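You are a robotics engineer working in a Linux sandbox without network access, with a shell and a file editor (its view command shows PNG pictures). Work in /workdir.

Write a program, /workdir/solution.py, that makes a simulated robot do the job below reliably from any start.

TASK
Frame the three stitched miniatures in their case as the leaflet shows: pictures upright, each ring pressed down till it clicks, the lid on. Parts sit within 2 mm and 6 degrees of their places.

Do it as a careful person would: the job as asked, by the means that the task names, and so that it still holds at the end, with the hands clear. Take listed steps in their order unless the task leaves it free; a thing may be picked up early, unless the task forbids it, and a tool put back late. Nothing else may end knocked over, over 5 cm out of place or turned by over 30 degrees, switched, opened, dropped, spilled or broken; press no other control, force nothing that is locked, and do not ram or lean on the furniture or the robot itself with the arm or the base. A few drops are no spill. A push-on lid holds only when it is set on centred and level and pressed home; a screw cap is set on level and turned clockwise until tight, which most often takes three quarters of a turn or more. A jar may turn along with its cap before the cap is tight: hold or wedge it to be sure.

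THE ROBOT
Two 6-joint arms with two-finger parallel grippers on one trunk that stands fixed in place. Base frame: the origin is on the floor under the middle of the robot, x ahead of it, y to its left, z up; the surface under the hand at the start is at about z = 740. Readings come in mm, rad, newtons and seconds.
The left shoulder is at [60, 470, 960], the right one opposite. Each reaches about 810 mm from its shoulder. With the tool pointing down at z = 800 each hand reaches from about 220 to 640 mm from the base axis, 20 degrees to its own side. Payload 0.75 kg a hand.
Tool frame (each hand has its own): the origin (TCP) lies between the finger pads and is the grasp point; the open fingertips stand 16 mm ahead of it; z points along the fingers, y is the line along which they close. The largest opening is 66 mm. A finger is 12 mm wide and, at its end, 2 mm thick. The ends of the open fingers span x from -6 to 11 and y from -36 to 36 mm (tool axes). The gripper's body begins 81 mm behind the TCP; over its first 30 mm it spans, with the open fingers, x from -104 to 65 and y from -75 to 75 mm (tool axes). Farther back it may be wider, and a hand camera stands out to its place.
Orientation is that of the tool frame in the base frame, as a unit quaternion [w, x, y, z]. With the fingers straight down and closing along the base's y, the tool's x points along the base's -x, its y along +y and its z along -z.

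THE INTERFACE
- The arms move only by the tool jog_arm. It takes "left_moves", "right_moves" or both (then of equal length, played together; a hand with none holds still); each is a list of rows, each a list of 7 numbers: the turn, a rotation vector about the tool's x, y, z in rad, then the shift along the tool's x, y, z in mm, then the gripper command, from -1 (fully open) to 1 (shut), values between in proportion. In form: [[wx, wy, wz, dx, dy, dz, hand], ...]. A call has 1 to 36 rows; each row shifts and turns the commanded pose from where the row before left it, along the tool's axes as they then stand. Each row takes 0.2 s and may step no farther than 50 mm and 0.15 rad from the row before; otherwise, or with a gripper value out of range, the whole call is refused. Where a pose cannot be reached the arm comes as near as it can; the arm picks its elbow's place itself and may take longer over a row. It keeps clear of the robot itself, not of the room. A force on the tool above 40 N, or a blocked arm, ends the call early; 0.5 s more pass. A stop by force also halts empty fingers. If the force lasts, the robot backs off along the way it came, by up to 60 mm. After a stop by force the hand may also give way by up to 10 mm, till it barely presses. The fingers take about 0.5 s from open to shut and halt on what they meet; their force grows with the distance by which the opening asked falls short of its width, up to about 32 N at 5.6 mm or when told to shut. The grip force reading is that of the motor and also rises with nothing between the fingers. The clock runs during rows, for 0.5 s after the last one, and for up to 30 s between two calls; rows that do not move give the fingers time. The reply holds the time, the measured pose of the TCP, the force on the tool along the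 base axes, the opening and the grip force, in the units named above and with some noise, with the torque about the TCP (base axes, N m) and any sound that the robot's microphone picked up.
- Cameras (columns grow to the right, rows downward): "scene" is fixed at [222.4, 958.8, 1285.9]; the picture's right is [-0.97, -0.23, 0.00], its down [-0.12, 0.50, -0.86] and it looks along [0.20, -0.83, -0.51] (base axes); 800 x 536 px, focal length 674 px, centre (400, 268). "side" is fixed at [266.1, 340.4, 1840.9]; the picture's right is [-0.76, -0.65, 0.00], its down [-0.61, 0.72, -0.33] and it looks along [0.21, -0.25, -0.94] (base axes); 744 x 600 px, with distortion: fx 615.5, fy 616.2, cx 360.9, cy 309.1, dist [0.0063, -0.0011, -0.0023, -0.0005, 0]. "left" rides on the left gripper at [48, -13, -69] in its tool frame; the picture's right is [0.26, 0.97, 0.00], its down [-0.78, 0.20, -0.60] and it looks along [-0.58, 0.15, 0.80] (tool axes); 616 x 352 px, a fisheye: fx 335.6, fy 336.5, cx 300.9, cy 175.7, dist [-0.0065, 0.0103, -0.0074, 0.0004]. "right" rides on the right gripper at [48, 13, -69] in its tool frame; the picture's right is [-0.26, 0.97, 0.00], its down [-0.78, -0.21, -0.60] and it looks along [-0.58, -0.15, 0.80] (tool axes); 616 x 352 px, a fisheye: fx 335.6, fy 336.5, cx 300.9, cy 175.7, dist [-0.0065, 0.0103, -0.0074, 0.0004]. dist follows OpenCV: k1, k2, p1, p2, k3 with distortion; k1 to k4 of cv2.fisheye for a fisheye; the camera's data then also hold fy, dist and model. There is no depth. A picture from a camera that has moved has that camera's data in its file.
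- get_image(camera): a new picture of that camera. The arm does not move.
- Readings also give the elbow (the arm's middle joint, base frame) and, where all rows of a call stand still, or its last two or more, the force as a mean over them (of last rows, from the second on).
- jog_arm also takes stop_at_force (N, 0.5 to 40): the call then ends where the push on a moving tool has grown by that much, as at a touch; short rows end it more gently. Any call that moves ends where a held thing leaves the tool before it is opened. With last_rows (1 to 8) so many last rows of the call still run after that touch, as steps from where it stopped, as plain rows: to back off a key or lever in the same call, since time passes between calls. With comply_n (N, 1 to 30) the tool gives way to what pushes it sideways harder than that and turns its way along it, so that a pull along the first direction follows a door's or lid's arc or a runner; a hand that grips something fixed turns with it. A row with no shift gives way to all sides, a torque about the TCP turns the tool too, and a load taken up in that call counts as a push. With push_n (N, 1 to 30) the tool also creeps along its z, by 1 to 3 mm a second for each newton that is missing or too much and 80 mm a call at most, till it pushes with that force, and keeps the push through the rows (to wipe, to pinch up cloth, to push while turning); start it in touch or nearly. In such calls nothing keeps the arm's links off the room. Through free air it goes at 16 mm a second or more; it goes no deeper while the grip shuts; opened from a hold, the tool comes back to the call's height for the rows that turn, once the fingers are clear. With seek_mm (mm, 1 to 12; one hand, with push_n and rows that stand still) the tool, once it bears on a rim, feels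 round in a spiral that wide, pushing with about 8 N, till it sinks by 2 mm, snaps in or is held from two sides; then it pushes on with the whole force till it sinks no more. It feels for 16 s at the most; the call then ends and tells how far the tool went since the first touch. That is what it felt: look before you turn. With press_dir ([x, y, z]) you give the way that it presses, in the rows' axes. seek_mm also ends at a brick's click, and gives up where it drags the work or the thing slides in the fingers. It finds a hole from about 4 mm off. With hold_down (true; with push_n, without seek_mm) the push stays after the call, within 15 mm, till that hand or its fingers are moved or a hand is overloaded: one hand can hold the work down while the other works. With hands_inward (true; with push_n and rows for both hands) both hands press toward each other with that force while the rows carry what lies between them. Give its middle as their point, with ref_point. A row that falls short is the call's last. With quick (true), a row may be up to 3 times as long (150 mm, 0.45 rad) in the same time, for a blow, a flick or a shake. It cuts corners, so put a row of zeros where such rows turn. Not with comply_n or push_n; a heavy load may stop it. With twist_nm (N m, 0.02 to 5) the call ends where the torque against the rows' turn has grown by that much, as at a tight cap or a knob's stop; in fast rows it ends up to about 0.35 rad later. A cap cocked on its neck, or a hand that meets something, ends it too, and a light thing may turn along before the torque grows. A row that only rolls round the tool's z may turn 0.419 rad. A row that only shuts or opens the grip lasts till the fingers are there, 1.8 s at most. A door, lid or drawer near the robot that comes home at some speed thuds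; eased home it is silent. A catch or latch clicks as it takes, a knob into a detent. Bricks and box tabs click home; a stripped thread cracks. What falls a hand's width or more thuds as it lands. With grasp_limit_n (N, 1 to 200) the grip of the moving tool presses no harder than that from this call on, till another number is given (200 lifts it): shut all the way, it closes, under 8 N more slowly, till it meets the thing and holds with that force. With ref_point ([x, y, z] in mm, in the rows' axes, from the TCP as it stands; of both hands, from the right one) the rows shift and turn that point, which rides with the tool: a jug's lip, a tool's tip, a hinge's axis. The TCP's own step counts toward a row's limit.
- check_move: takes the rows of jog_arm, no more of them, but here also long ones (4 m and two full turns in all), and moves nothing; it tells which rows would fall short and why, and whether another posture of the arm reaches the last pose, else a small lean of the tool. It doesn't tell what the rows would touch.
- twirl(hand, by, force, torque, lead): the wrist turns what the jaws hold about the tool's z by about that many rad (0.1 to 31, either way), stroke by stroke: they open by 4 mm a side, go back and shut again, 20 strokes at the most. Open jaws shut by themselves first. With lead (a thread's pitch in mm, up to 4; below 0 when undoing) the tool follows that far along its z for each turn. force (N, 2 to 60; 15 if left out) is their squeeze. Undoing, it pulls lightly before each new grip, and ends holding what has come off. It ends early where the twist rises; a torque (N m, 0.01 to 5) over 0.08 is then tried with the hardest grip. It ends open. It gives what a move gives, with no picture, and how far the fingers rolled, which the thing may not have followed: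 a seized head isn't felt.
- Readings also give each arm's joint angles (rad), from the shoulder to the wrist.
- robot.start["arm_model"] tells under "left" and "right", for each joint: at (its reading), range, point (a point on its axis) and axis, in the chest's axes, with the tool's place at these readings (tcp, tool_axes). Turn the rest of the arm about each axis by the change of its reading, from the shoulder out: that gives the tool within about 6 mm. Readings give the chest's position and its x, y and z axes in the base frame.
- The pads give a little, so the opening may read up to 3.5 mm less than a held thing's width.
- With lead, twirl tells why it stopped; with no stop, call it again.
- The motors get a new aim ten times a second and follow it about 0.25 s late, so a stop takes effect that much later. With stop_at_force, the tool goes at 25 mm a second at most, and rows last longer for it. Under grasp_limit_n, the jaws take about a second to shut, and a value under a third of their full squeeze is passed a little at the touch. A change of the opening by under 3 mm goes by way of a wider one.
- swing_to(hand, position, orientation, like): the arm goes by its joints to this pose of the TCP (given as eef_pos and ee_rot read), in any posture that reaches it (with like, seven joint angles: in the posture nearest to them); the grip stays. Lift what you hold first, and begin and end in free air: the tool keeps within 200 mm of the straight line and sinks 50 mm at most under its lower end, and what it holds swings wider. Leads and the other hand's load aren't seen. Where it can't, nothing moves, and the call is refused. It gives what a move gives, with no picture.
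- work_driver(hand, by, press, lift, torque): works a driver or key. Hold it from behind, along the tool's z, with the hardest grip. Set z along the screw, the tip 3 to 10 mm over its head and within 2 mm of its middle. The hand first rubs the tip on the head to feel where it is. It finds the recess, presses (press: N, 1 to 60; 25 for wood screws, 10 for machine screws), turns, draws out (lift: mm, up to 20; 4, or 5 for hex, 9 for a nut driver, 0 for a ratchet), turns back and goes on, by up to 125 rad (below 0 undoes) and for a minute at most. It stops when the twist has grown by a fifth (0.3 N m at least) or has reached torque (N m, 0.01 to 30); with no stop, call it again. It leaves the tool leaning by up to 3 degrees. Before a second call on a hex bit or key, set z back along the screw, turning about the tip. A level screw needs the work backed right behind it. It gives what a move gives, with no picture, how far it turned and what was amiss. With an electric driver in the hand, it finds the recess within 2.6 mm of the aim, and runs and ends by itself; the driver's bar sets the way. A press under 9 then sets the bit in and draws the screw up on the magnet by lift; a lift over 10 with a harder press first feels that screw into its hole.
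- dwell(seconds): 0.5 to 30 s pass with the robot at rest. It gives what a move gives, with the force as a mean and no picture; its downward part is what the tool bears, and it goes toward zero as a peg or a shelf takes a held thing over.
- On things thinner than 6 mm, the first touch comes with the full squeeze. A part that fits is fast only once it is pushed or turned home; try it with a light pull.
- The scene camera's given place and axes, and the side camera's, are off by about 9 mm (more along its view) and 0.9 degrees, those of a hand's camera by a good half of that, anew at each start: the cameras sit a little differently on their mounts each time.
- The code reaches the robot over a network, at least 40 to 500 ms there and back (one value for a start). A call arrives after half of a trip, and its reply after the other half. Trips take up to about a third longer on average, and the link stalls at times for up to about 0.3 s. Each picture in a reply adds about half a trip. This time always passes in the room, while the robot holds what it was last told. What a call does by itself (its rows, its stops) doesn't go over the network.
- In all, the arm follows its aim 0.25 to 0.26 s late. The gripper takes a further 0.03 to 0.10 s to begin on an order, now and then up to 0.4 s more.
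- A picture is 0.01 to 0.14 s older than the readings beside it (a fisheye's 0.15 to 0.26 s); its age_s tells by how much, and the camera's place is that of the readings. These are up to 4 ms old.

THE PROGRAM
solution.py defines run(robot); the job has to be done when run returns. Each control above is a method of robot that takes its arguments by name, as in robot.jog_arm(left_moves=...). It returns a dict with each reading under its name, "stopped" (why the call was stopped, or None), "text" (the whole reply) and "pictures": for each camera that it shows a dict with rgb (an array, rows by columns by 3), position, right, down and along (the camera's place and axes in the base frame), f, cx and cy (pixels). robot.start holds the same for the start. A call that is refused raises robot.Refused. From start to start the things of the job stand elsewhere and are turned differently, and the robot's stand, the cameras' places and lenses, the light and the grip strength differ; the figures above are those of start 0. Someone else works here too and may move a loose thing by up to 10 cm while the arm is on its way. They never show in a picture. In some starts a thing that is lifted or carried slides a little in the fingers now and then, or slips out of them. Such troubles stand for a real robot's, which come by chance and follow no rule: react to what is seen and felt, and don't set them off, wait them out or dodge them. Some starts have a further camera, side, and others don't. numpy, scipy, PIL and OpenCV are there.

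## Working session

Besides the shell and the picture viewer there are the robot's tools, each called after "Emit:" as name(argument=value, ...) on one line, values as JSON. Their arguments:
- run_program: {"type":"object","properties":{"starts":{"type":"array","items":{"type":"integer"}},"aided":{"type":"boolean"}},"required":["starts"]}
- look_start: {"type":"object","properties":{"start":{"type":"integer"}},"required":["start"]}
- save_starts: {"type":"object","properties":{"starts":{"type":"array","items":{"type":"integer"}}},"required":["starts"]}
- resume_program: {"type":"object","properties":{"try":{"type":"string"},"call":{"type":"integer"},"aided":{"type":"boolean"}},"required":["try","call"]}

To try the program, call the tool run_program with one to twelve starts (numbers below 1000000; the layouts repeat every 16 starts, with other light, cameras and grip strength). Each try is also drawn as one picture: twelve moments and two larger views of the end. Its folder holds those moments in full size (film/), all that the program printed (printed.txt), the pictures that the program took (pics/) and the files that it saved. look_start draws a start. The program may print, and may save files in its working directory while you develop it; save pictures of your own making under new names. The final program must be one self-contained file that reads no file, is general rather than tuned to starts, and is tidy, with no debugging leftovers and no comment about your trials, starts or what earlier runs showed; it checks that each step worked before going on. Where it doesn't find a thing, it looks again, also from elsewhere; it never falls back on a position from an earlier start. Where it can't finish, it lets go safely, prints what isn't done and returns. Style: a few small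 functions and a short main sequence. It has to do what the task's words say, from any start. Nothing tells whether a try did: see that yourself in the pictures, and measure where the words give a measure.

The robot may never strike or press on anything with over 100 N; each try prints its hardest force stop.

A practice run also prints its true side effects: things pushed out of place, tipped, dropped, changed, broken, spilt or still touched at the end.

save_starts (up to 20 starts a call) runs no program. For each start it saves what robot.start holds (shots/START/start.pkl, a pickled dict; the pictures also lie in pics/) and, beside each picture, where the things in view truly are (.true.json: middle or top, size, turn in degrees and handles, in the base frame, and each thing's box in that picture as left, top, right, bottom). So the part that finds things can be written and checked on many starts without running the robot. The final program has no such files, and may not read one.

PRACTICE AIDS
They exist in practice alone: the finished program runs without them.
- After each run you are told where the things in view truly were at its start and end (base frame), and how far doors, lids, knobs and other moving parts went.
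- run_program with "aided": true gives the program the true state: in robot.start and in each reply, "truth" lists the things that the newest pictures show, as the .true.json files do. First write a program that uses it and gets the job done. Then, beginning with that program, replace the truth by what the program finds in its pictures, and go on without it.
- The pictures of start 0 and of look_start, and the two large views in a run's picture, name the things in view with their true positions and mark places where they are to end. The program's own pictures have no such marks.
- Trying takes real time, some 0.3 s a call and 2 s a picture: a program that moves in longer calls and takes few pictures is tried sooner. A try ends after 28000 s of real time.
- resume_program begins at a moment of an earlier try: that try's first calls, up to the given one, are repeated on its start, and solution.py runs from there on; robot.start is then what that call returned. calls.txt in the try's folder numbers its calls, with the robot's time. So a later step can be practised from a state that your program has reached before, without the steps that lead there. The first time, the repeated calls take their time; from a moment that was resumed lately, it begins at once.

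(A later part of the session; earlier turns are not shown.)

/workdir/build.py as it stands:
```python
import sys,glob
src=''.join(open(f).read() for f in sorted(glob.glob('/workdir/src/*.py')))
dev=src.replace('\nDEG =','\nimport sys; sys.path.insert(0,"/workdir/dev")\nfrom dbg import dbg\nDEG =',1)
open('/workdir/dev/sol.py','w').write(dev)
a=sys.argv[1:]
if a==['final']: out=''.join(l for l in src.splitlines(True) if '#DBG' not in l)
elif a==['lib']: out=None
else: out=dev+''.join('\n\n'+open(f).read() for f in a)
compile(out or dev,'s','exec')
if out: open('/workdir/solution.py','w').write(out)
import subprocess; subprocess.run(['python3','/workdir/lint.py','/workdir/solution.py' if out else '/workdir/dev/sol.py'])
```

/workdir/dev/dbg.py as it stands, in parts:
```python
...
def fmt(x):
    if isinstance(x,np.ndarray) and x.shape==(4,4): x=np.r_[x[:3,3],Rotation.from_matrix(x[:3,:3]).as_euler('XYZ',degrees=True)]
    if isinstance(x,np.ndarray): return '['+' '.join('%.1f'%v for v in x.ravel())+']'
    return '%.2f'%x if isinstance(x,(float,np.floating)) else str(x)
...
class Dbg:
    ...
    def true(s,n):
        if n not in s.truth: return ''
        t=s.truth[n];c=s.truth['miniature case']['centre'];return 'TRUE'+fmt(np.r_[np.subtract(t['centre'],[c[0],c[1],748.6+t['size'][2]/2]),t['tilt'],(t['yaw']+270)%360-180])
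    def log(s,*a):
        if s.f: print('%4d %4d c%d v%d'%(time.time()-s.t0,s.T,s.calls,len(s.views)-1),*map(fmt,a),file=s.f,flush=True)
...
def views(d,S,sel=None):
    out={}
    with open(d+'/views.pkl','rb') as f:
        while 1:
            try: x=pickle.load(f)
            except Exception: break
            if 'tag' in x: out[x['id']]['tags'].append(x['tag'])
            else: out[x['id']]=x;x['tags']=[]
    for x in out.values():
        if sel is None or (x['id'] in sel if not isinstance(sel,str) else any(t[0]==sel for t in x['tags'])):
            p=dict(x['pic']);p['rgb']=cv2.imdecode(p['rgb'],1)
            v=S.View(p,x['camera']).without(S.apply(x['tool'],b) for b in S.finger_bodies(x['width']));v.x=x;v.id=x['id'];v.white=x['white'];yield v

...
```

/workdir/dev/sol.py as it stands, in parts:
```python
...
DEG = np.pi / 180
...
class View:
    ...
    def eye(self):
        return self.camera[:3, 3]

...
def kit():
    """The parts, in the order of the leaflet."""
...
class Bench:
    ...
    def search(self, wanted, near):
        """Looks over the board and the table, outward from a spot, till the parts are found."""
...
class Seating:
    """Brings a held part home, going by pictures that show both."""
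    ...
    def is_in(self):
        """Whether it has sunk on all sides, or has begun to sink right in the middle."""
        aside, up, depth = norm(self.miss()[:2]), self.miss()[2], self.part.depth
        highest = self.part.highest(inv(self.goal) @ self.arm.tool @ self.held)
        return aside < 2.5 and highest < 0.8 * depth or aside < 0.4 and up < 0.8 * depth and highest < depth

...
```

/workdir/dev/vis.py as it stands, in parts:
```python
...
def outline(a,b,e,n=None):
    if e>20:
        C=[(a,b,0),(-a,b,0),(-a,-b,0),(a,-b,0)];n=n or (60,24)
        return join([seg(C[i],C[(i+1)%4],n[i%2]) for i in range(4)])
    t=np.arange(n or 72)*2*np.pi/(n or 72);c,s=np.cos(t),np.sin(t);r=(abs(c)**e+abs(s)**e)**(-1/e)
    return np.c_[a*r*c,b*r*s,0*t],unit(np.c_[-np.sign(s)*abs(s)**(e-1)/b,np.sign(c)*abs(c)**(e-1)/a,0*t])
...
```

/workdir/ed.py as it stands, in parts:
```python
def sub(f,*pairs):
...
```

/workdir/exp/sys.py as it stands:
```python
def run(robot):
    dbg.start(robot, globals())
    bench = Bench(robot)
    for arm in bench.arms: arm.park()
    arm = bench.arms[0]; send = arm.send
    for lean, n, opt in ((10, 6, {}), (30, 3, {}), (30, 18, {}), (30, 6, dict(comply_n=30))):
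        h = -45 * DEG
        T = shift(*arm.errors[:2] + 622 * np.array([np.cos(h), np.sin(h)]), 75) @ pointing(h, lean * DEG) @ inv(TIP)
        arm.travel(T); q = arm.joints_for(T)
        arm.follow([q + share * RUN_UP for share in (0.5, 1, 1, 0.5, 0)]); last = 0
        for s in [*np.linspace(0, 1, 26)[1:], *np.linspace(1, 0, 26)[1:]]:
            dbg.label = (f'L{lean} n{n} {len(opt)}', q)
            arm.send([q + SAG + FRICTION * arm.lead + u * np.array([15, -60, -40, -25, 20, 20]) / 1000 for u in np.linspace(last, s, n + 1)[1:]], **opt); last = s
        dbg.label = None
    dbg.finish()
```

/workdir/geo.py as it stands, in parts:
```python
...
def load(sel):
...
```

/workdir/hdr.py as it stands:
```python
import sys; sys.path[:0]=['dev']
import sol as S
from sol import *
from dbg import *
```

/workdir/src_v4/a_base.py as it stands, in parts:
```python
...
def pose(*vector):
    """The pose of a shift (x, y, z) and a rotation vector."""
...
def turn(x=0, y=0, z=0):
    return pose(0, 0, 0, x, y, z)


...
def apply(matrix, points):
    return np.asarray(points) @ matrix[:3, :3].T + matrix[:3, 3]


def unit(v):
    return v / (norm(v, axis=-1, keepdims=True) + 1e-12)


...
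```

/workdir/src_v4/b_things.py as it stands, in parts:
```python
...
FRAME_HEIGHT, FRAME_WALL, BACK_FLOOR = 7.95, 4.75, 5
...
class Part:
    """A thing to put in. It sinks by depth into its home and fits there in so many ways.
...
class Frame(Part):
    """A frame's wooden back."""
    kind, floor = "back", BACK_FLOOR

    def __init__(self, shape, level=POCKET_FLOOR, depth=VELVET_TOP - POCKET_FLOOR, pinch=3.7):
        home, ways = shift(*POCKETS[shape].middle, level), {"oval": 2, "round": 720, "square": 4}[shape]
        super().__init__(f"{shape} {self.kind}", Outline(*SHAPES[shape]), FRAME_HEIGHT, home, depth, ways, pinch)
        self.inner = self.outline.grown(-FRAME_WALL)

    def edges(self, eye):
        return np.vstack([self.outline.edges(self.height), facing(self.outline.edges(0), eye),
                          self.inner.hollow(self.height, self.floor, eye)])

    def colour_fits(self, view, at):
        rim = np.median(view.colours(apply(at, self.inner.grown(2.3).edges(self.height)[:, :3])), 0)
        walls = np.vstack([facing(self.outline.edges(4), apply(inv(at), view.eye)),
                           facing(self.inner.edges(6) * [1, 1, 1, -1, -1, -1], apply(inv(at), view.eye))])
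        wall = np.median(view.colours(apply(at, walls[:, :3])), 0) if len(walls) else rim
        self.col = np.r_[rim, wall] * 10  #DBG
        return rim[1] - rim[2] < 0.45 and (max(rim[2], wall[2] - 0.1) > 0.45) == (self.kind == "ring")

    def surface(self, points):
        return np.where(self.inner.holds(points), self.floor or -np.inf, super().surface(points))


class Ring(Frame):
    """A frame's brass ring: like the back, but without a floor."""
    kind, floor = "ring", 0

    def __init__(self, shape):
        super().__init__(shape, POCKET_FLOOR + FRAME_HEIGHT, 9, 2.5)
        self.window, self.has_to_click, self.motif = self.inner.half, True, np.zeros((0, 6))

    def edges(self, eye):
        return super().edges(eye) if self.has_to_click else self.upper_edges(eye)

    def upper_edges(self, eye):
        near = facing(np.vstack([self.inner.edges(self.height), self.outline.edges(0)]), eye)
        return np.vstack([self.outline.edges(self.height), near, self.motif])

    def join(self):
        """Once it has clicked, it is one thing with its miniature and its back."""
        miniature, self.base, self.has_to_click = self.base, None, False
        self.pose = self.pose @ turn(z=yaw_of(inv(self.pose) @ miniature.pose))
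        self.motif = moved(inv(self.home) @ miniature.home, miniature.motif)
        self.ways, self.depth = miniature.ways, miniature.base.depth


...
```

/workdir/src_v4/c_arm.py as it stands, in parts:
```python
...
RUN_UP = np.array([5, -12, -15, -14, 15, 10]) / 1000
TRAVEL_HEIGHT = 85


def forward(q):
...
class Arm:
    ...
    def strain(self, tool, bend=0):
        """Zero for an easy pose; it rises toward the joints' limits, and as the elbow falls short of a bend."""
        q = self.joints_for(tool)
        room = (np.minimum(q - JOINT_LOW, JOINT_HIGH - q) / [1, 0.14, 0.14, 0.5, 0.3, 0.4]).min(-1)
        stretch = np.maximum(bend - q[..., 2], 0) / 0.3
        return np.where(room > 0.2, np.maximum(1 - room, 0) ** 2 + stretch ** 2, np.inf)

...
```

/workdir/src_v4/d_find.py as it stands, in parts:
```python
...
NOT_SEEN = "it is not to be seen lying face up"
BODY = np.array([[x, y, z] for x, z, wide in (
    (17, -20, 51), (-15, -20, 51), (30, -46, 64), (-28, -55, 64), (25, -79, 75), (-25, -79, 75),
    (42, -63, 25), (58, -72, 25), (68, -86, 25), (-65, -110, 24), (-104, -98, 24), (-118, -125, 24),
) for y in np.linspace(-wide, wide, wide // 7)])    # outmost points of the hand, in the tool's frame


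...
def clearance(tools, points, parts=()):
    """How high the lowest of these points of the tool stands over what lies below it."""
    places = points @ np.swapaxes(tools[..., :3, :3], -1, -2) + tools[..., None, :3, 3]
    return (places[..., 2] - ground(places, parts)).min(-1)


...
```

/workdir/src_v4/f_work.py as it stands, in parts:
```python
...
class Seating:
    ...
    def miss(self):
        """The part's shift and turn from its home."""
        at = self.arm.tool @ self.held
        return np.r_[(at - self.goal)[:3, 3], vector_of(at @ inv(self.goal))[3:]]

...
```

```bash
cd /workdir && cat > t.py <<'E'
import json,glob
for s in range(16):
    T={t['name']:t for t in json.load(open(f'shots/{s}/pics/000_scene.true.json'))['things']}
    print(s,T['miniature case']['centre'],T['miniature case']['yaw'],min(t['centre'][0] for t in T.values()),end=' | ')
E
python3 t.py; echo; for r in 023_start36 023_start39; do echo $r; grep -v " gap " runs/$r/log.txt | awk '/PLAN round back/{n++} n==1' | grep " M \|SETB\|PLAN\|held" | cut -c12-200 | head -26; done
```

```text
0 [500.0, 80.0, 758.0] -90.0 384.0 | 1 [500.0, -70.0, 758.0] -90.0 387.0 | 2 [500.0, -120.0, 758.0] -90.0 369.0 | 3 [500.0, 80.0, 758.0] -90.0 361.0 | 4 [500.0, 30.0, 758.0] -90.0 373.0 | 5 [500.0, 30.0, 758.0] -90.0 371.0 | 6 [500.0, -20.0, 758.0] -90.0 367.0 | 7 [500.0, -20.0, 758.0] -90.0 363.0 | 8 [500.0, 80.0, 758.0] -90.0 367.0 | 9 [500.0, 30.0, 758.0] -90.0 361.0 | 10 [500.0, -20.0, 758.0] -90.0 310.0 | 11 [550.0, -170.0, 758.0] -90.0 401.0 | 12 [500.0, -20.0, 758.0] -90.0 371.0 | 13 [500.0, -20.0, 758.0] -90.0 362.0 | 14 [500.0, -120.0, 758.0] -90.0 368.0 | 15 [500.0, -70.0, 758.0] -90.0 360.0 | 
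023_start36
113 v40 PLAN round back left 1.04 lean 20.00 [0.0 0.0 15.0 -0.0 0.0 0.0]
122 v44 held 0.75 [0.8 -0.8 2.1 -0.6 -0.4 0.3] 52.80
124 v45   M seat 0.74 [-5.2 -2.8 13.4 0.6 0.6 0.1] p1.7 F [-5.8 5.4 2.0] case 0.71 [0.2 -0.1 -0.1 -0.0 -0.2 0.0] TRUE[-5.0 -3.0 28.4 1.0 119.0]
133 v46   M line_up 0.76 [0.9 -1.2 7.5 -0.4 -0.4 0.2] p1.6 F [2.0 -1.7 2.1] case 0.72 [0.3 -0.1 -0.1 -0.0 -0.1 0.0] TRUE[1.0 -1.0 22.4 0.0 119.0]
136 v47   M enter 0.75 [0.4 -0.7 4.2 -0.4 -0.4 0.2] p1.6 F [-2.1 0.7 5.0] case 0.70 [0.2 -0.3 -0.2 -0.1 -0.1 -0.0] TRUE[1.0 -1.0 19.4 1.0 119.0]
138 v48   M enter 0.78 [0.1 0.1 2.5 -3.8 -3.1 -0.3] p1.5 F [4.8 -5.2 4.9] case 0.69 [0.2 -0.4 0.0 0.0 0.0 0.0] TRUE[0.0 0.0 17.4 5.0 118.0]
140 v49   M enter 0.78 [0.1 0.2 2.4 -3.7 -2.9 0.6] p1.5 F [5.0 -3.8 6.6] case 0.68 [0.2 -0.4 -0.1 0.0 -0.0 0.1] TRUE[0.0 0.0 17.4 5.0 119.0]
142 v50   M enter 0.78 [0.0 -0.0 2.4 -3.7 -2.9 0.2] p1.4 F [2.2 -0.3 7.3] case 0.67 [0.5 -0.6 0.1 -0.0 -0.0 0.0] TRUE[0.0 0.0 17.4 5.0 119.0]
144 v51   M enter 0.78 [-0.3 0.1 2.5 -3.3 -2.6 -0.1] p1.4 F [1.6 -0.3 5.2] case 0.69 [0.4 -1.0 -0.1 -0.0 -0.1 0.0] TRUE[0.0 0.0 17.4 4.0 118.0]
153 v52   M line_up 0.75 [1.2 -0.1 6.5 -0.3 -0.2 0.2] p1.5 F [-1.3 2.1 1.7] case 0.75 [0.4 -0.4 0.1 -0.1 0.1 -0.0] TRUE[1.0 0.0 21.4 0.0 119.0]
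162 v53   M line_up 0.74 [1.4 -1.0 10.0 -0.4 -0.3 0.3] p1.5 F [2.8 -2.3 2.9] case 0.75 [0.3 -0.7 -0.2 -0.1 -0.0 -0.1] TRUE[2.0 -1.0 25.4 0.0 119.0]
165 v54   M enter 0.77 [1.0 -0.6 3.9 -1.0 -0.9 0.3] p1.6 F [-5.0 5.4 5.8] case 0.73 [0.4 -0.4 0.1 -0.1 0.0 -0.1] TRUE[1.0 -1.0 19.4 1.0 119.0]
167 v55   M enter 0.81 [-0.3 0.2 2.7 -3.5 -3.7 -0.0] p1.5 F [-6.0 7.9 2.6] case 0.71 [0.3 -0.5 0.1 -0.0 0.1 -0.0] TRUE[0.0 0.0 17.4 5.0 118.0]
169 v56   M enter 0.80 [0.4 -0.5 2.6 -3.8 -3.8 0.1] p1.5 F [2.8 -2.3 4.9] case 0.72 [0.4 -0.6 0.2 -0.0 0.2 -0.0] TRUE[1.0 -1.0 17.4 5.0 118.0]
171 v57   M enter 0.81 [0.3 -0.2 2.6 -3.7 -3.8 0.2] p1.5 F [4.3 -5.5 6.7] case 0.72 [0.3 -0.7 -0.0 0.0 0.1 0.1] TRUE[1.0 -1.0 17.4 5.0 118.0]
173 v58   M enter 0.81 [-0.3 0.3 2.6 -3.6 -3.4 0.1] p1.5 F [-7.9 7.5 4.7] case 0.71 [0.6 -0.8 -0.0 -0.0 0.1 0.0] TRUE[0.0 0.0 17.4 5.0 118.0]
182 v59   M line_up 0.76 [1.0 -1.0 9.2 0.0 -0.4 0.7] p1.6 F [2.9 -2.9 1.0] case 0.71 [0.7 -0.8 -0.2 -0.5 -0.2 -0.5] TRUE[2.0 -1.0 24.4 1.0 118.0]
185 v60   M enter 0.78 [1.0 -0.9 4.1 -0.3 -0.6 0.3] p1.6 F [-7.0 7.7 4.3] case 0.78 [0.6 -0.7 0.2 -0.2 0.1 -0.1] TRUE[1.0 -1.0 19.4 1.0 118.0]
187 v61   M enter 0.81 [-0.1 -0.2 2.5 -3.7 -3.8 -0.2] p1.5 F [8.6 -9.3 7.3] case 0.75 [0.5 -0.5 0.3 -0.1 0.3 -0.1] TRUE[0.0 0.0 17.4 5.0 118.0]
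189 v62   M enter 0.80 [-0.3 0.1 2.5 -3.6 -3.7 0.2] p1.5 F [-10.0 9.8 3.5] case 0.77 [0.5 -0.6 0.4 -0.1 0.3 -0.0] TRUE[0.0 0.0 17.4 5.0 118.0]
191 v63   M enter 0.80 [0.2 -0.3 2.5 -3.6 -3.7 0.1] p1.5 F [-2.5 0.7 4.3] case 0.77 [0.6 -0.5 0.3 -0.1 0.3 -0.1] TRUE[0.0 -1.0 17.4 5.0 118.0]
193 v64   M enter 0.80 [0.3 -0.4 2.4 -3.6 -3.7 0.0] p1.5 F [5.2 -5.5 7.6] case 0.76 [0.7 -0.8 0.3 -0.2 0.3 -0.1] TRUE[1.0 0.0 17.4 5.0 118.0]
193 v64 SETBACK it does not go in
023_start39
143 v47 PLAN round back left 1.81 lean 30.00 [0.0 0.0 15.0 -0.0 0.0 30.0]
152 v51 held 0.74 [-0.2 -0.2 1.8 -0.9 2.3 0.4] 52.80
154 v52   M seat 0.76 [-5.7 1.6 14.2 0.2 0.5 -0.3] p1.1 F [-6.6 7.8 2.4] case 0.69 [1.1 0.2 -0.3 0.1 -0.3 0.2] TRUE[-5.0 1.0 29.4 0.0 -171.0]
159 v53   M line_up 0.78 [1.1 -1.0 9.0 -0.4 -0.5 0.0] p1.1 F [0.5 -2.6 2.2] case 0.69 [0.7 0.0 -0.1 0.1 -0.2 0.2] TRUE[1.0 -1.0 24.4 1.0 -171.0]
162 v54   M enter 0.80 [0.1 -0.4 4.5 -0.3 -0.2 0.3] p1.1 F [-4.1 4.4 5.6] case 0.64 [1.1 -0.1 -0.1 -0.0 -0.2 0.0] TRUE[1.0 -1.0 19.4 0.0 -171.0]
164 v55   M enter 0.81 [0.3 -0.7 4.3 -1.3 -1.0 0.4] p1.1 F [4.1 -4.5 5.0] case 0.64 [1.3 -0.2 -0.1 -0.1 -0.3 -0.1] TRUE[1.0 -1.0 19.4 2.0 -171.0]
166 v56   M enter 0.78 [0.6 -0.5 3.9 -2.8 -2.6 0.0] p1.1 F [2.1 -3.6 4.8] case 0.63 [1.2 -0.3 0.1 0.0 -0.3 0.1] TRUE[1.0 -1.0 18.4 4.0 -171.0]
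168 v57   M enter 0.83 [-0.6 0.8 3.3 -4.2 -3.6 -0.2] p1.0 F [3.5 -4.2 5.1] case 0.62 [1.0 -0.5 -0.0 0.1 -0.3 0.1] TRUE[0.0 0.0 18.4 6.0 -171.0]
170 v58   M enter 0.83 [-0.4 0.8 3.4 -3.9 -3.7 -0.0] p1.0 F [-3.7 4.3 6.9] case 0.60 [1.1 -0.7 -0.0 0.1 -0.4 0.1] TRUE[0.0 0.0 18.4 6.0 -171.0]
172 v59   M line_up 0.81 [0.8 -2.0 9.0 -0.5 -0.3 0.3] p1.1 F [2.5 -2.8 2.1] case 0.73 [0.9 -0.0 -0.1 0.0 -0.1 0.1] TRUE[1.0 -2.0 23.4 1.0 -171.0]
177 v60   M line_up 0.80 [-0.1 -0.4 7.2 -0.1 -0.3 -0.1] p1.1 F [-1.5 1.4 1.1] case 0.73 [0.9 -0.1 0.2 -0.0 -0.2 0.0] TRUE[0.0 -1.0 22.4 0.0 -171.0]
180 v61   M enter 0.75 [-0.9 0.9 4.0 2.5 2.5 0.2] p1.0 F [-8.8 11.0 4.3] case 0.70 [1.1 -0.6 -0.0 0.0 -0.2 0.1] TRUE[0.0 0.0 18.4 3.0 -171.0]
182 v62   M enter 0.75 [-0.2 0.4 2.9 2.5 2.2 -0.2] p1.0 F [-9.9 12.6 6.0] case 0.72 [1.1 -0.5 0.3 0.1 -0.1 0.2] TRUE[0.0 -1.0 18.4 3.0 -171.0]
184 v63   M enter 0.76 [-0.4 0.4 3.0 2.2 2.2 0.3] p1.0 F [-10.6 12.6 8.2] case 0.69 [1.8 -1.3 0.0 0.1 -0.2 0.1] TRUE[0.0 0.0 17.4 3.0 -171.0]
186 v64   M enter 0.76 [-0.3 0.4 2.8 2.2 2.3 0.3] p1.0 F [-9.0 9.3 11.2] case 0.69 [2.2 -1.4 -0.2 0.1 -0.2 0.1] TRUE[0.0 0.0 17.4 3.0 -171.0]
188 v65   M enter 0.75 [-0.3 -3.1 2.9 2.7 2.6 0.1] p1.0 F [-6.0 7.0 14.3] case 0.59 [2.5 1.8 -0.4 0.0 -0.2 0.1] TRUE[0.0 0.0 17.4 4.0 -171.0]
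191 v66   M line_up 0.75 [1.0 2.2 8.6 3.6 3.4 -0.0] p0.9 F [1.3 -2.6 2.5] case 0.69 [1.8 -1.2 0.2 0.1 -0.1 0.1] TRUE[2.0 2.0 23.4 5.0 -172.0]
196 v67   M line_up 0.79 [1.3 -1.8 9.9 -3.0 -2.8 -0.2] p1.0 F [1.3 -1.4 2.4] case 0.66 [2.0 -1.0 0.1 0.1 -0.2 0.1] TRUE[2.0 -2.0 24.4 4.0 -172.0]
199 v68   M enter 0.78 [0.0 -3.0 4.5 -2.9 -2.3 -0.2] p1.0 F [-4.7 6.2 6.4] case 0.54 [2.2 0.9 -0.1 0.1 -0.3 0.2] TRUE[0.0 -1.0 19.4 4.0 -172.0]
201 v69   M enter 0.80 [-0.9 1.1 4.0 -2.3 -1.9 0.1] p0.9 F [-0.9 1.4 0.8] case 0.60 [2.3 -1.5 -0.2 0.1 -0.4 0.1] TRUE[0.0 0.0 18.4 3.0 -172.0]
203 v70   M enter 0.80 [-0.5 0.8 3.2 -2.8 -1.9 0.2] p0.9 F [-6.9 7.6 6.4] case 0.60 [2.6 -1.7 -0.3 0.1 -0.4 0.1] TRUE[0.0 0.0 17.4 3.0 -172.0]
205 v71   M enter 0.82 [-0.3 0.6 2.9 -3.2 -2.1 -0.0] p0.9 F [-10.8 11.7 9.2] case 0.60 [2.4 -1.8 -0.2 0.1 -0.3 0.1] TRUE[0.0 0.0 17.4 4.0 -172.0]
207 v72   M enter 0.81 [-0.3 -2.0 2.9 -3.5 -2.3 0.6] p0.9 F [-9.6 10.0 11.3] case 0.56 [2.8 0.7 -0.4 0.1 -0.3 0.2] TRUE[0.0 0.0 17.4 4.0 -173.0]
207 v72 SETBACK it does not go in
```

```bash
cd /workdir && cat > t.py <<'E'
from hdr import *
import glob
R=[]
for d in sorted(glob.glob('runs/02[23]_*')):
    out={}
    with open(d+'/views.pkl','rb') as f:
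        while 1:
            try: x=pickle.load(f)
            except Exception: break
            if 'tag' not in x: out[x['id']]=x['truth'];continue
            t=x['tag']
            if t[0]=='sight' and t[4]<0.52:
                T=out[x['id']]
                if t[1] not in T: continue
                a=T[t[1]];c=T['miniature case']['centre'];p=np.subtract(a['centre'],[c[0],c[1],748.6+a['size'][2]/2])
                R.append((t[4],d[5:],x['id'],t[1],norm(p-t[3][:3,3]),p))
for r in sorted(R,key=lambda r:r[0]):
    if r[3]!='lid' or r[0]<0.42: print('%.2f'%r[0],r[1],r[2],r[3],'err %.1f'%r[4],fmt(r[5]))
E
python3 t.py
```

```text
0.05 023_start8 53 round back err 91.1 [120.0 143.0 0.4]
0.05 023_start43 101 moon err 61.2 [70.0 340.0 -0.1]
0.08 022_start10 53 round back err 31.7 [-213.0 432.0 13.4]
0.08 023_start0 62 square back err 47.4 [26.0 277.0 0.4]
0.09 022_start29 67 square back err 64.8 [-207.0 97.0 -8.6]
0.13 023_start21 63 square back err 40.7 [-228.0 31.0 -8.6]
0.17 023_start44 67 square back err 30.1 [-175.0 97.0 -8.6]
0.41 022_start0 180 lid err 2.8 [-188.0 1.0 -2.1]
0.41 023_start8 211 lid err 2.2 [-185.0 -38.0 -9.1]
0.41 022_start8 45 round back err 2.5 [22.0 162.0 15.4]
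0.42 023_start8 212 lid err 2.2 [-185.0 -38.0 -9.1]
0.42 023_start8 48 round back err 2.4 [165.0 49.0 11.4]
0.42 022_start8 44 round back err 2.8 [164.0 48.0 12.4]
0.43 023_start10 51 round back err 2.7 [-172.0 45.0 -3.6]
0.44 023_start10 50 round back err 5.9 [-186.0 427.0 10.4]
```

```bash
cd /workdir && grep -v " gap " runs/023_start44/log.txt | awk '/PLAN posy/{n++} n==1' | grep " M \|SETB\|PLAN\|held\|RELEA\|FLAT" | cut -c12-200 | tail -9; grep -v " gap " runs/023_start8/log.txt | awk '/PLAN oval ring/{n++} n==2' | grep " M \|SETB\|PLAN\|held\|RELEA\|FLAT\|NOTE" | cut -c12-220 | tail -10;  grep -v " gap " runs/023_start10/log.txt | awk '/PLAN square back/{n++} n==2' | grep " M \|SETB\|PLAN\|held\|RELEA\|FLAT\|NOTE" | cut -c12-105 | tail -20
```

```text
245 v86 held 0.83 [0.0 -0.7 1.5 -0.3 0.6 -0.3] 46.10
247 v87   M seat 0.81 [-3.3 2.3 10.2 0.6 0.3 -0.2] p3.9 F [-9.5 8.8 0.7] case 0.69 [0.5 -0.8 0.3 0.1 -0.0 0.1] 0.74 58.90 [-0.0 68.0 15.0 -0.0 0.0 0.7] TRUE[-3.0 71.0 30.9 1.0 -1.0]
250 v88   M line_up 0.82 [0.5 -0.2 6.9 -0.4 -0.5 -0.4] p3.9 F [0.5 -0.1 2.6] case 0.69 [-0.1 -0.8 -0.6 0.2 0.1 0.0] 0.81 65.00 [-0.0 67.9 15.0 -0.0 0.0 1.0] TRUE[0.0 68.0 26.9 1.0 -1.0]
253 v89   M enter 0.84 [-0.5 -0.8 3.3 0.4 -0.9 0.6] p3.0 F [-6.6 5.4 6.8] case 0.63 [0.8 -0.9 0.1 0.1 -0.1 0.1] 0.53 42.00 [-0.5 70.5 15.0 -0.0 -0.0 -0.5] TRUE[-1.0 69.0 22.9 1.0 -1.0]
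255 v90   M enter 0.79 [-0.6 -0.1 2.0 -0.3 -0.3 0.1] p4.0 F [2.6 -2.3 6.8] case 0.63 [0.6 -0.8 0.3 0.1 0.1 0.1] 0.67 37.00 [-0.3 68.3 15.0 -0.0 0.0 -0.2] TRUE[-1.0 69.0 22.9 1.0 -1.0]
257 v91   M press 0.83 [-0.6 1.2 3.3 0.4 -1.0 0.2] p3.0 F [0.1 0.4 11.5] case 0.65 [0.8 -0.9 0.2 0.1 0.0 0.0] 0.46 39.00 [-0.2 69.8 15.0 -0.0 0.0 0.5] TRUE[0.0 69.0 22.9 1.0 -1.0]
262 v92 RELEASED posy 0.87 [-0.6 1.4 2.3 4.5 2.4 -0.0] hi 4.04 TRUE[0.0 69.0 21.9 5.0 -1.0]
266 v94 RELEASED posy 0.86 [-0.9 0.5 2.3 4.3 2.8 -0.2] hi 4.16 TRUE[0.0 69.0 21.9 5.0 -1.0]
268 v95 RELEASED posy 0.86 [-0.6 1.1 1.9 3.8 2.3 -0.1] hi 3.53 TRUE[0.0 69.0 21.9 5.0 -1.0]
450 v146   M enter 0.81 [-0.5 -1.0 7.5 -0.5 -0.5 -0.8] p0.4 F [1.6 -0.6 3.7] case 0.85 [0.0 -0.9 0.4 0.2 0.0 -0.0] 0.66 58.00 [-0.9 68.3 20.0 0.0 -0.0 0.1] TRUE[0.0 67.0 31.4 2.0 2.0]
452 v147   M enter 0.77 [-0.4 0.2 4.0 -0.7 0.0 -1.1] p-0.0 F [0.1 0.0 1.5] case 0.85 [-0.1 -0.6 0.4 -0.1 -0.0 0.0] 0.67 56.00 [-1.3 68.9 20.0 0.0 -0.0 3.6] TRUE[-1.0 69.0 27.4 2.0 3.0]
455 v147 NOTE heard: snap
456 v148   M press 0.76 [0.6 -0.1 0.4 -0.7 -0.3 -0.2] p0.2 F [-4.2 3.0 3.7] case 0.84 [-0.3 -0.5 0.4 0.0 0.2 -0.0] 0.75 56.00 [-1.6 68.4 20.0 0.0 -0.0 4.4] TRUE[0.0 68.0 24.4 2.0 3.0]
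461 v149 RELEASED oval ring 0.72 [-0.5 0.6 -0.1 -0.9 -1.2 3.7] hi 0.62 TRUE[0.0 68.0 23.4 0.0 3.0]
461 v149    FLAT 0.70 146.96 [-0.6 0.7 -0.0 -0.0 -0.0 3.9]
465 v151 RELEASED oval ring 0.82 [-0.1 -0.3 -1.2 -2.3 -0.8 4.3] hi -0.19 TRUE[0.0 68.0 23.4 0.0 3.0]
465 v151    FLAT 0.78 153.47 [-0.7 0.2 -0.0 -0.0 -0.0 3.9]
467 v152 RELEASED oval ring 0.83 [-0.4 -0.5 -0.9 -2.1 -1.5 4.0] hi 0.27 TRUE[0.0 68.0 23.4 0.0 3.0]
467 v152    FLAT 0.78 157.82 [-0.6 0.2 0.0 -0.0 -0.0 3.5]
220 v76   M line_up 0.81 [0.7 1.7 8.4 -0.0 -0.6 0.1] p1.1 F [1.7 1.5 2.0] case 0.73 [-0.4 -1.0
224 v77   M line_up 0.81 [1.9 1.1 9.3 0.2 -0.3 -0.2] p1.1 F [0.8 0.9 3.3] case 0.74 [-0.7 -0.6
227 v78   M enter 0.86 [0.8 -0.3 4.3 -0.3 -0.1 -0.1] p1.1 F [-5.6 -5.2 5.3] case 0.75 [-1.0 -0
229 v79   M enter 0.85 [0.9 0.3 3.8 -0.4 -2.2 0.1] p1.2 F [-3.6 -3.1 7.3] case 0.71 [-0.3 -0.8
231 v80   M enter 0.84 [0.5 -0.0 3.8 -0.5 -2.3 -0.0] p1.2 F [5.5 5.3 8.5] case 0.72 [-0.1 -0.5
233 v81   M enter 0.84 [-0.1 0.3 3.7 -0.5 -2.3 -0.4] p1.2 F [-0.4 -0.8 7.4] case 0.74 [-0.2 -0
235 v82   M enter 0.84 [-0.3 0.1 4.0 -0.8 -2.0 0.3] p1.2 F [-6.5 -7.6 6.5] case 0.74 [-0.1 -0.
240 v83   M line_up 0.81 [1.1 0.7 6.4 0.2 -0.2 -0.2] p1.2 F [-0.1 0.7 1.7] case 0.75 [-0.7 -0.
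243 v84   M enter 0.82 [0.9 0.6 4.5 0.1 -0.2 -0.1] p1.2 F [-5.5 -5.0 4.8] case 0.76 [-0.7 -0.5
245 v85   M enter 0.82 [0.9 0.7 3.4 0.2 -3.2 -0.1] p1.4 F [1.2 1.5 6.7] case 0.75 [-0.5 -0.6 -
247 v86   M enter 0.85 [-0.6 -0.2 3.6 -0.0 -2.7 0.1] p1.5 F [-4.9 -4.0 4.8] case 0.75 [-0.3 -0
249 v87   M enter 0.83 [-0.3 0.3 3.5 0.0 -2.6 0.1] p1.4 F [-8.4 -7.0 6.0] case 0.75 [-0.3 -0.9
251 v88   M enter 0.83 [-0.3 0.3 3.5 0.1 -2.8 0.1] p1.4 F [-7.9 -7.0 6.4] case 0.76 [0.2 -0.8 
259 v89   M line_up 0.83 [0.9 0.2 6.2 0.1 -0.4 0.2] p1.5 F [1.3 1.0 2.4] case 0.75 [-0.4 -0.4 
262 v90   M enter 0.83 [1.1 0.4 4.1 0.2 -0.8 0.2] p1.5 F [-0.8 -0.1 5.2] case 0.78 [-0.2 -0.5 
264 v91   M enter 0.83 [0.4 0.0 3.2 0.2 -3.2 0.2] p1.6 F [2.7 3.2 6.8] case 0.76 [-0.3 -0.6 -0
266 v92   M enter 0.83 [-0.2 0.1 3.1 0.2 -2.7 -0.4] p1.6 F [5.6 5.4 7.3] case 0.76 [0.1 -0.4 -
268 v93   M enter 0.84 [-0.3 -0.2 3.0 0.2 -2.8 -0.0] p1.6 F [4.6 3.0 8.3] case 0.75 [0.0 -0.4 
270 v94   M enter 0.83 [-0.0 0.1 3.1 0.3 -3.1 0.3] p1.6 F [-1.0 0.9 8.5] case 0.75 [0.2 -0.7 -
270 v94 SETBACK it does not go in
```

```bash
cd /workdir && cat ed.py && cat > t.py <<'E'
from ed import sub
body='''BODY = np.array([[x, y, z] for x, z, wide in (
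    (17, -20, 51), (-15, -20, 51), (30, -46, 64), (-28, -55, 64), (25, -79, 75), (-25, -79, 75),
    (42, -63, 25), (58, -72, 25), (68, -86, 25), (-65, -110, 24), (-104, -98, 24), (-118, -125, 24),
) for y in np.linspace(-wide, wide, wide // 7)])    # outmost points of the hand, in the tool's frame
'''
sub('src/d_find.py',body,'')
sub('src/c_arm.py','TRAVEL_HEIGHT = 85\n','''TRAVEL_HEIGHT = 85
STAND_FRONT, STAND_TOP = 126, -118          # what the hand keeps clear of, in the shoulder's frame
'''+body,
'''        return np.where(room > 0.2, np.maximum''','''        hand = carried(turn(z=-self.errors[3]) @ pose(*-self.errors[:3]) @ tool, BODY)
        free = ((hand[..., 0] > STAND_FRONT) | (hand[..., 2] > STAND_TOP)).all(-1)
        return np.where(free & (room > 0.2), np.maximum''')
sub('src/a_base.py','''def unit(v):''','''def carried(matrices, points):
    """The points under each of many poses."""
    return points @ np.swapaxes(matrices[..., :3, :3], -1, -2) + matrices[..., None, :3, 3]


def unit(v):''')
sub('src/d_find.py','places = points @ np.swapaxes(tools[..., :3, :3], -1, -2) + tools[..., None, :3, 3]','places = carried(tools, points)')
sub('src/b_things.py','''    kind, floor = "back", BACK_FLOOR''','''    kind, floor, least_score = "back", BACK_FLOOR, 0.37''','''    kind, floor = "ring", 0''','''    kind, floor, least_score = "ring", 0, Part.least_score''')
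sub('src/f_work.py','''        """Whether it has sunk on all sides…and highest < depth
''','''        """Whether it has sunk on all sides, or has begun to sink and is free to drop."""
        aside, up, depth = norm(self.miss()[:2]), self.miss()[2], self.part.depth
        rim = self.part.outline.edges(0)
        offsets = apply(inv(self.goal) @ self.arm.tool @ self.held, rim[:, :3]) - rim[:, :3]
        high = offsets[:, 2] > 0.8 * depth
        if not high.any():
            return aside < 2.5
        if self.part.kind == "back":
            overhang = (offsets * np.cross(rim[:, 3:], [0, 0, 1])).sum(1)
            return aside < 1.5 and up < 0.92 * depth and not high.all() and overhang[high].max() < 0.35
        return aside < 0.4 and up < 0.8 * depth and offsets[:, 2].max() < depth
''')
E
python3 t.py && python3 build.py && python3 tplan.py 0 5 10 11
```

```text
def sub(f,*pairs):
    f='/workdir/src/'+f;s=open(f).read()
    for a,b in zip(pairs[::2],pairs[1::2]):
        if '…' in a:
            x,y=a.split('…');i=s.index(x);j=s.index(y,i+len(x))+len(y);s=s[:i]+b+s[j:]
        else:
            assert s.count(a)==1,(s.count(a),a);s=s.replace(a,b)
    open(f,'w').write(s)Traceback (most recent call last):
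  File "/workdir/t.py", line 7, in <module>
    sub('src/d_find.py',body,'')
    ~~~^^^^^^^^^^^^^^^^^^^^^^^^^
  File "/workdir/ed.py", line 2, in sub
    f='/workdir/src/'+f;s=open(f).read()
                          ~~~~^^^
FileNotFoundError: [Errno 2] No such file or directory: '/workdir/src/src/d_find.py'
```

```bash
cd /workdir && sed -i "s#'src/#'#" t.py && python3 t.py && python3 build.py && python3 tplan.py 0 5 10 11; cat > t.py <<'E'
from hdr import *
import re,glob
# replay the new criterion on the logged slides of the backs
class A: tool=np.eye(4)
parts={p.name:p for p in kit()}
for d in sorted(glob.glob('runs/023_*')):
    o=''
    for l in open(d+'/log.txt'):
        if 'PLAN' in l:
            n=re.search(r'PLAN (.*) (left|right)',l)[1];p=parts[n];g=np.array(re.findall(r'\[(.*?)\]',l)[0].split(),float)
            if p.kind=='back': o+=' '+n[:2]+':'
        if 'M enter' in l and p.kind=='back':
            m=np.array(re.findall(r'\[(.*?)\]',l)[0].split(),float)
            s=Seating.__new__(Seating);s.arm=A;s.part=p;s.goal=turn(z=g[5]*DEG);s.held=pose(*m[:3],*m[3:]*DEG)@s.goal
            o+='I' if s.is_in() else 'e'
    print(d,o)
E
python3 t.py
```

```text
undefined set() unused {'_'}
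0 ovb:L0(0.0|2.2,1.1) rob:L20(1.0|0.9,1.2) sqb:L30(2.1|1.2,0.9) pom:L0(0.0|1.6,1.1) mom:L20(0.8|1.0,1.1) sam:L30(2.1|1.6,0.9) ovr:R0(1.8|2.1,1.1)@-165,-80>L0(0.2|1.1,1.1) ror:R35(3.2|1.0,1.6)@-165,-80>L15(0.5|1.2,1.1) sqr:L30(2.3|1.7,0.9) lil:R0(2.4|1.1,1.2)@-185,-80>L15(0.8|1.4,1.1) 5s
   5 oval ring [166.0 -156.0 0.0 -0.0 0.0 -15.0] dist [850.0 696.8] q [ 0.51  1.13  0.78  0.01  0.62 -0.01] crowd 0.0 body 11.0 [ 30.  16. -46.] lid [70.0 -255.0 0.0 -0.0 0.0 0.0]
5 ovb:L10(0.4|2.2,1.0) rob:L20(0.9|1.5,1.0) sqb:L10(3.3|1.0,1.5)@-185,0>R25(1.6|1.5,1.0) pom:L40(3.7|0.8,1.5) mom:L20(1.0|1.2,1.0) sam:L20(3.5|1.0,1.2)@-87,-40>R25(1.5|1.4,1.0) ovr:R35(8.1|0.8,1.4)@-185,-40>L10(0.6|1.3,1.0) ror:R30(2.1|1.7,0.9) sqr:R25(1.5|1.4,1.0) lil:R30(2.5|1.5,0.9) 9s
10 ovb:L20(1.2|1.3,0.9) rob:L30(1.8|2.5,1.0) sqb:L5(2.2|1.0,1.3)@-165,40>R15(0.6|1.3,1.1) pom:L20(1.3|1.6,0.9) mom:L35(2.7|1.2,1.0) sam:L30(3.1|0.9,1.3)@-165,40>R15(0.6|1.1,1.1) ovr:R0(2.9|2.1,1.2)@-165,0>L20(1.3|1.1,0.9) ror:R25(1.1|1.4,1.1) sqr:R15(0.5|1.3,1.1) lil:R25(1.4|1.6,1.1) 5s
   11 posy [151.0 36.0 0.0 -0.0 0.0 -113.0] dist [880.7 723.7] q [ 0.44  1.14  0.87  0.51  0.33 -0.62] crowd 0.0 body 18.0 [ 68.  25. -86.] lid [11.0 -218.0 5.5 2.8 0.0 70.0]
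11 ovb:L25(3.5|0.9,1.6)@-185,200>R20(1.4|1.0,1.0) rob:L0(1.9|1.3,1.2)@-185,200>R10(0.4|1.0,1.1) sqb:L0(1.9|1.3,1.2)@-185,200>R10(0.4|1.0,1.2) pom:R49(9.1|0.9,1.7)@-87,-40>R20(1.1|1.2,1.0) mom:L35(3.0|0.9,1.6)@-185,200>R10(0.4|1.0,1.1) sam:R0(0.0|1.2,1.1) ovr:R20(1.1|1.5,1.0) ror:R10(0.2|2.0,1.1) sqr:R0(0.1|1.3,1.1) lil:R10(0.3|1.4,1.1) 5s
runs/023_start0  ov:eI ro:eeeI sq: sq:eI
runs/023_start10  ov:I ro: ro:eI sq: sq:eeeeeeeIIIeeIII sq:eeIIeeeI
runs/023_start21  ov:I ro:eI sq: sq: sq: sq: sq: sq: sq: sq: sq: sq: sq:I
runs/023_start36  ov:I ro:eIIIIeIeIIeIIIe ro:I sq:I
runs/023_start39  ov:eI ro:eeeIIeeeeeeeIIe ro:I sq: sq:eeeeeeeeIIeeIeI sq:eIIIIeeeIII
runs/023_start41  ov:I ro:eI sq: sq:eeI
runs/023_start43  ov: ov:eI ro: ro:eeI sq: sq:eeI
runs/023_start44  ov:I ro:eI sq: sq: sq:eI
runs/023_start58  ov:eeI ro:eeII sq: sq:I
runs/023_start8  ov:I ro: ro: ro:eeeeeeeeIIeII sq:eI
```

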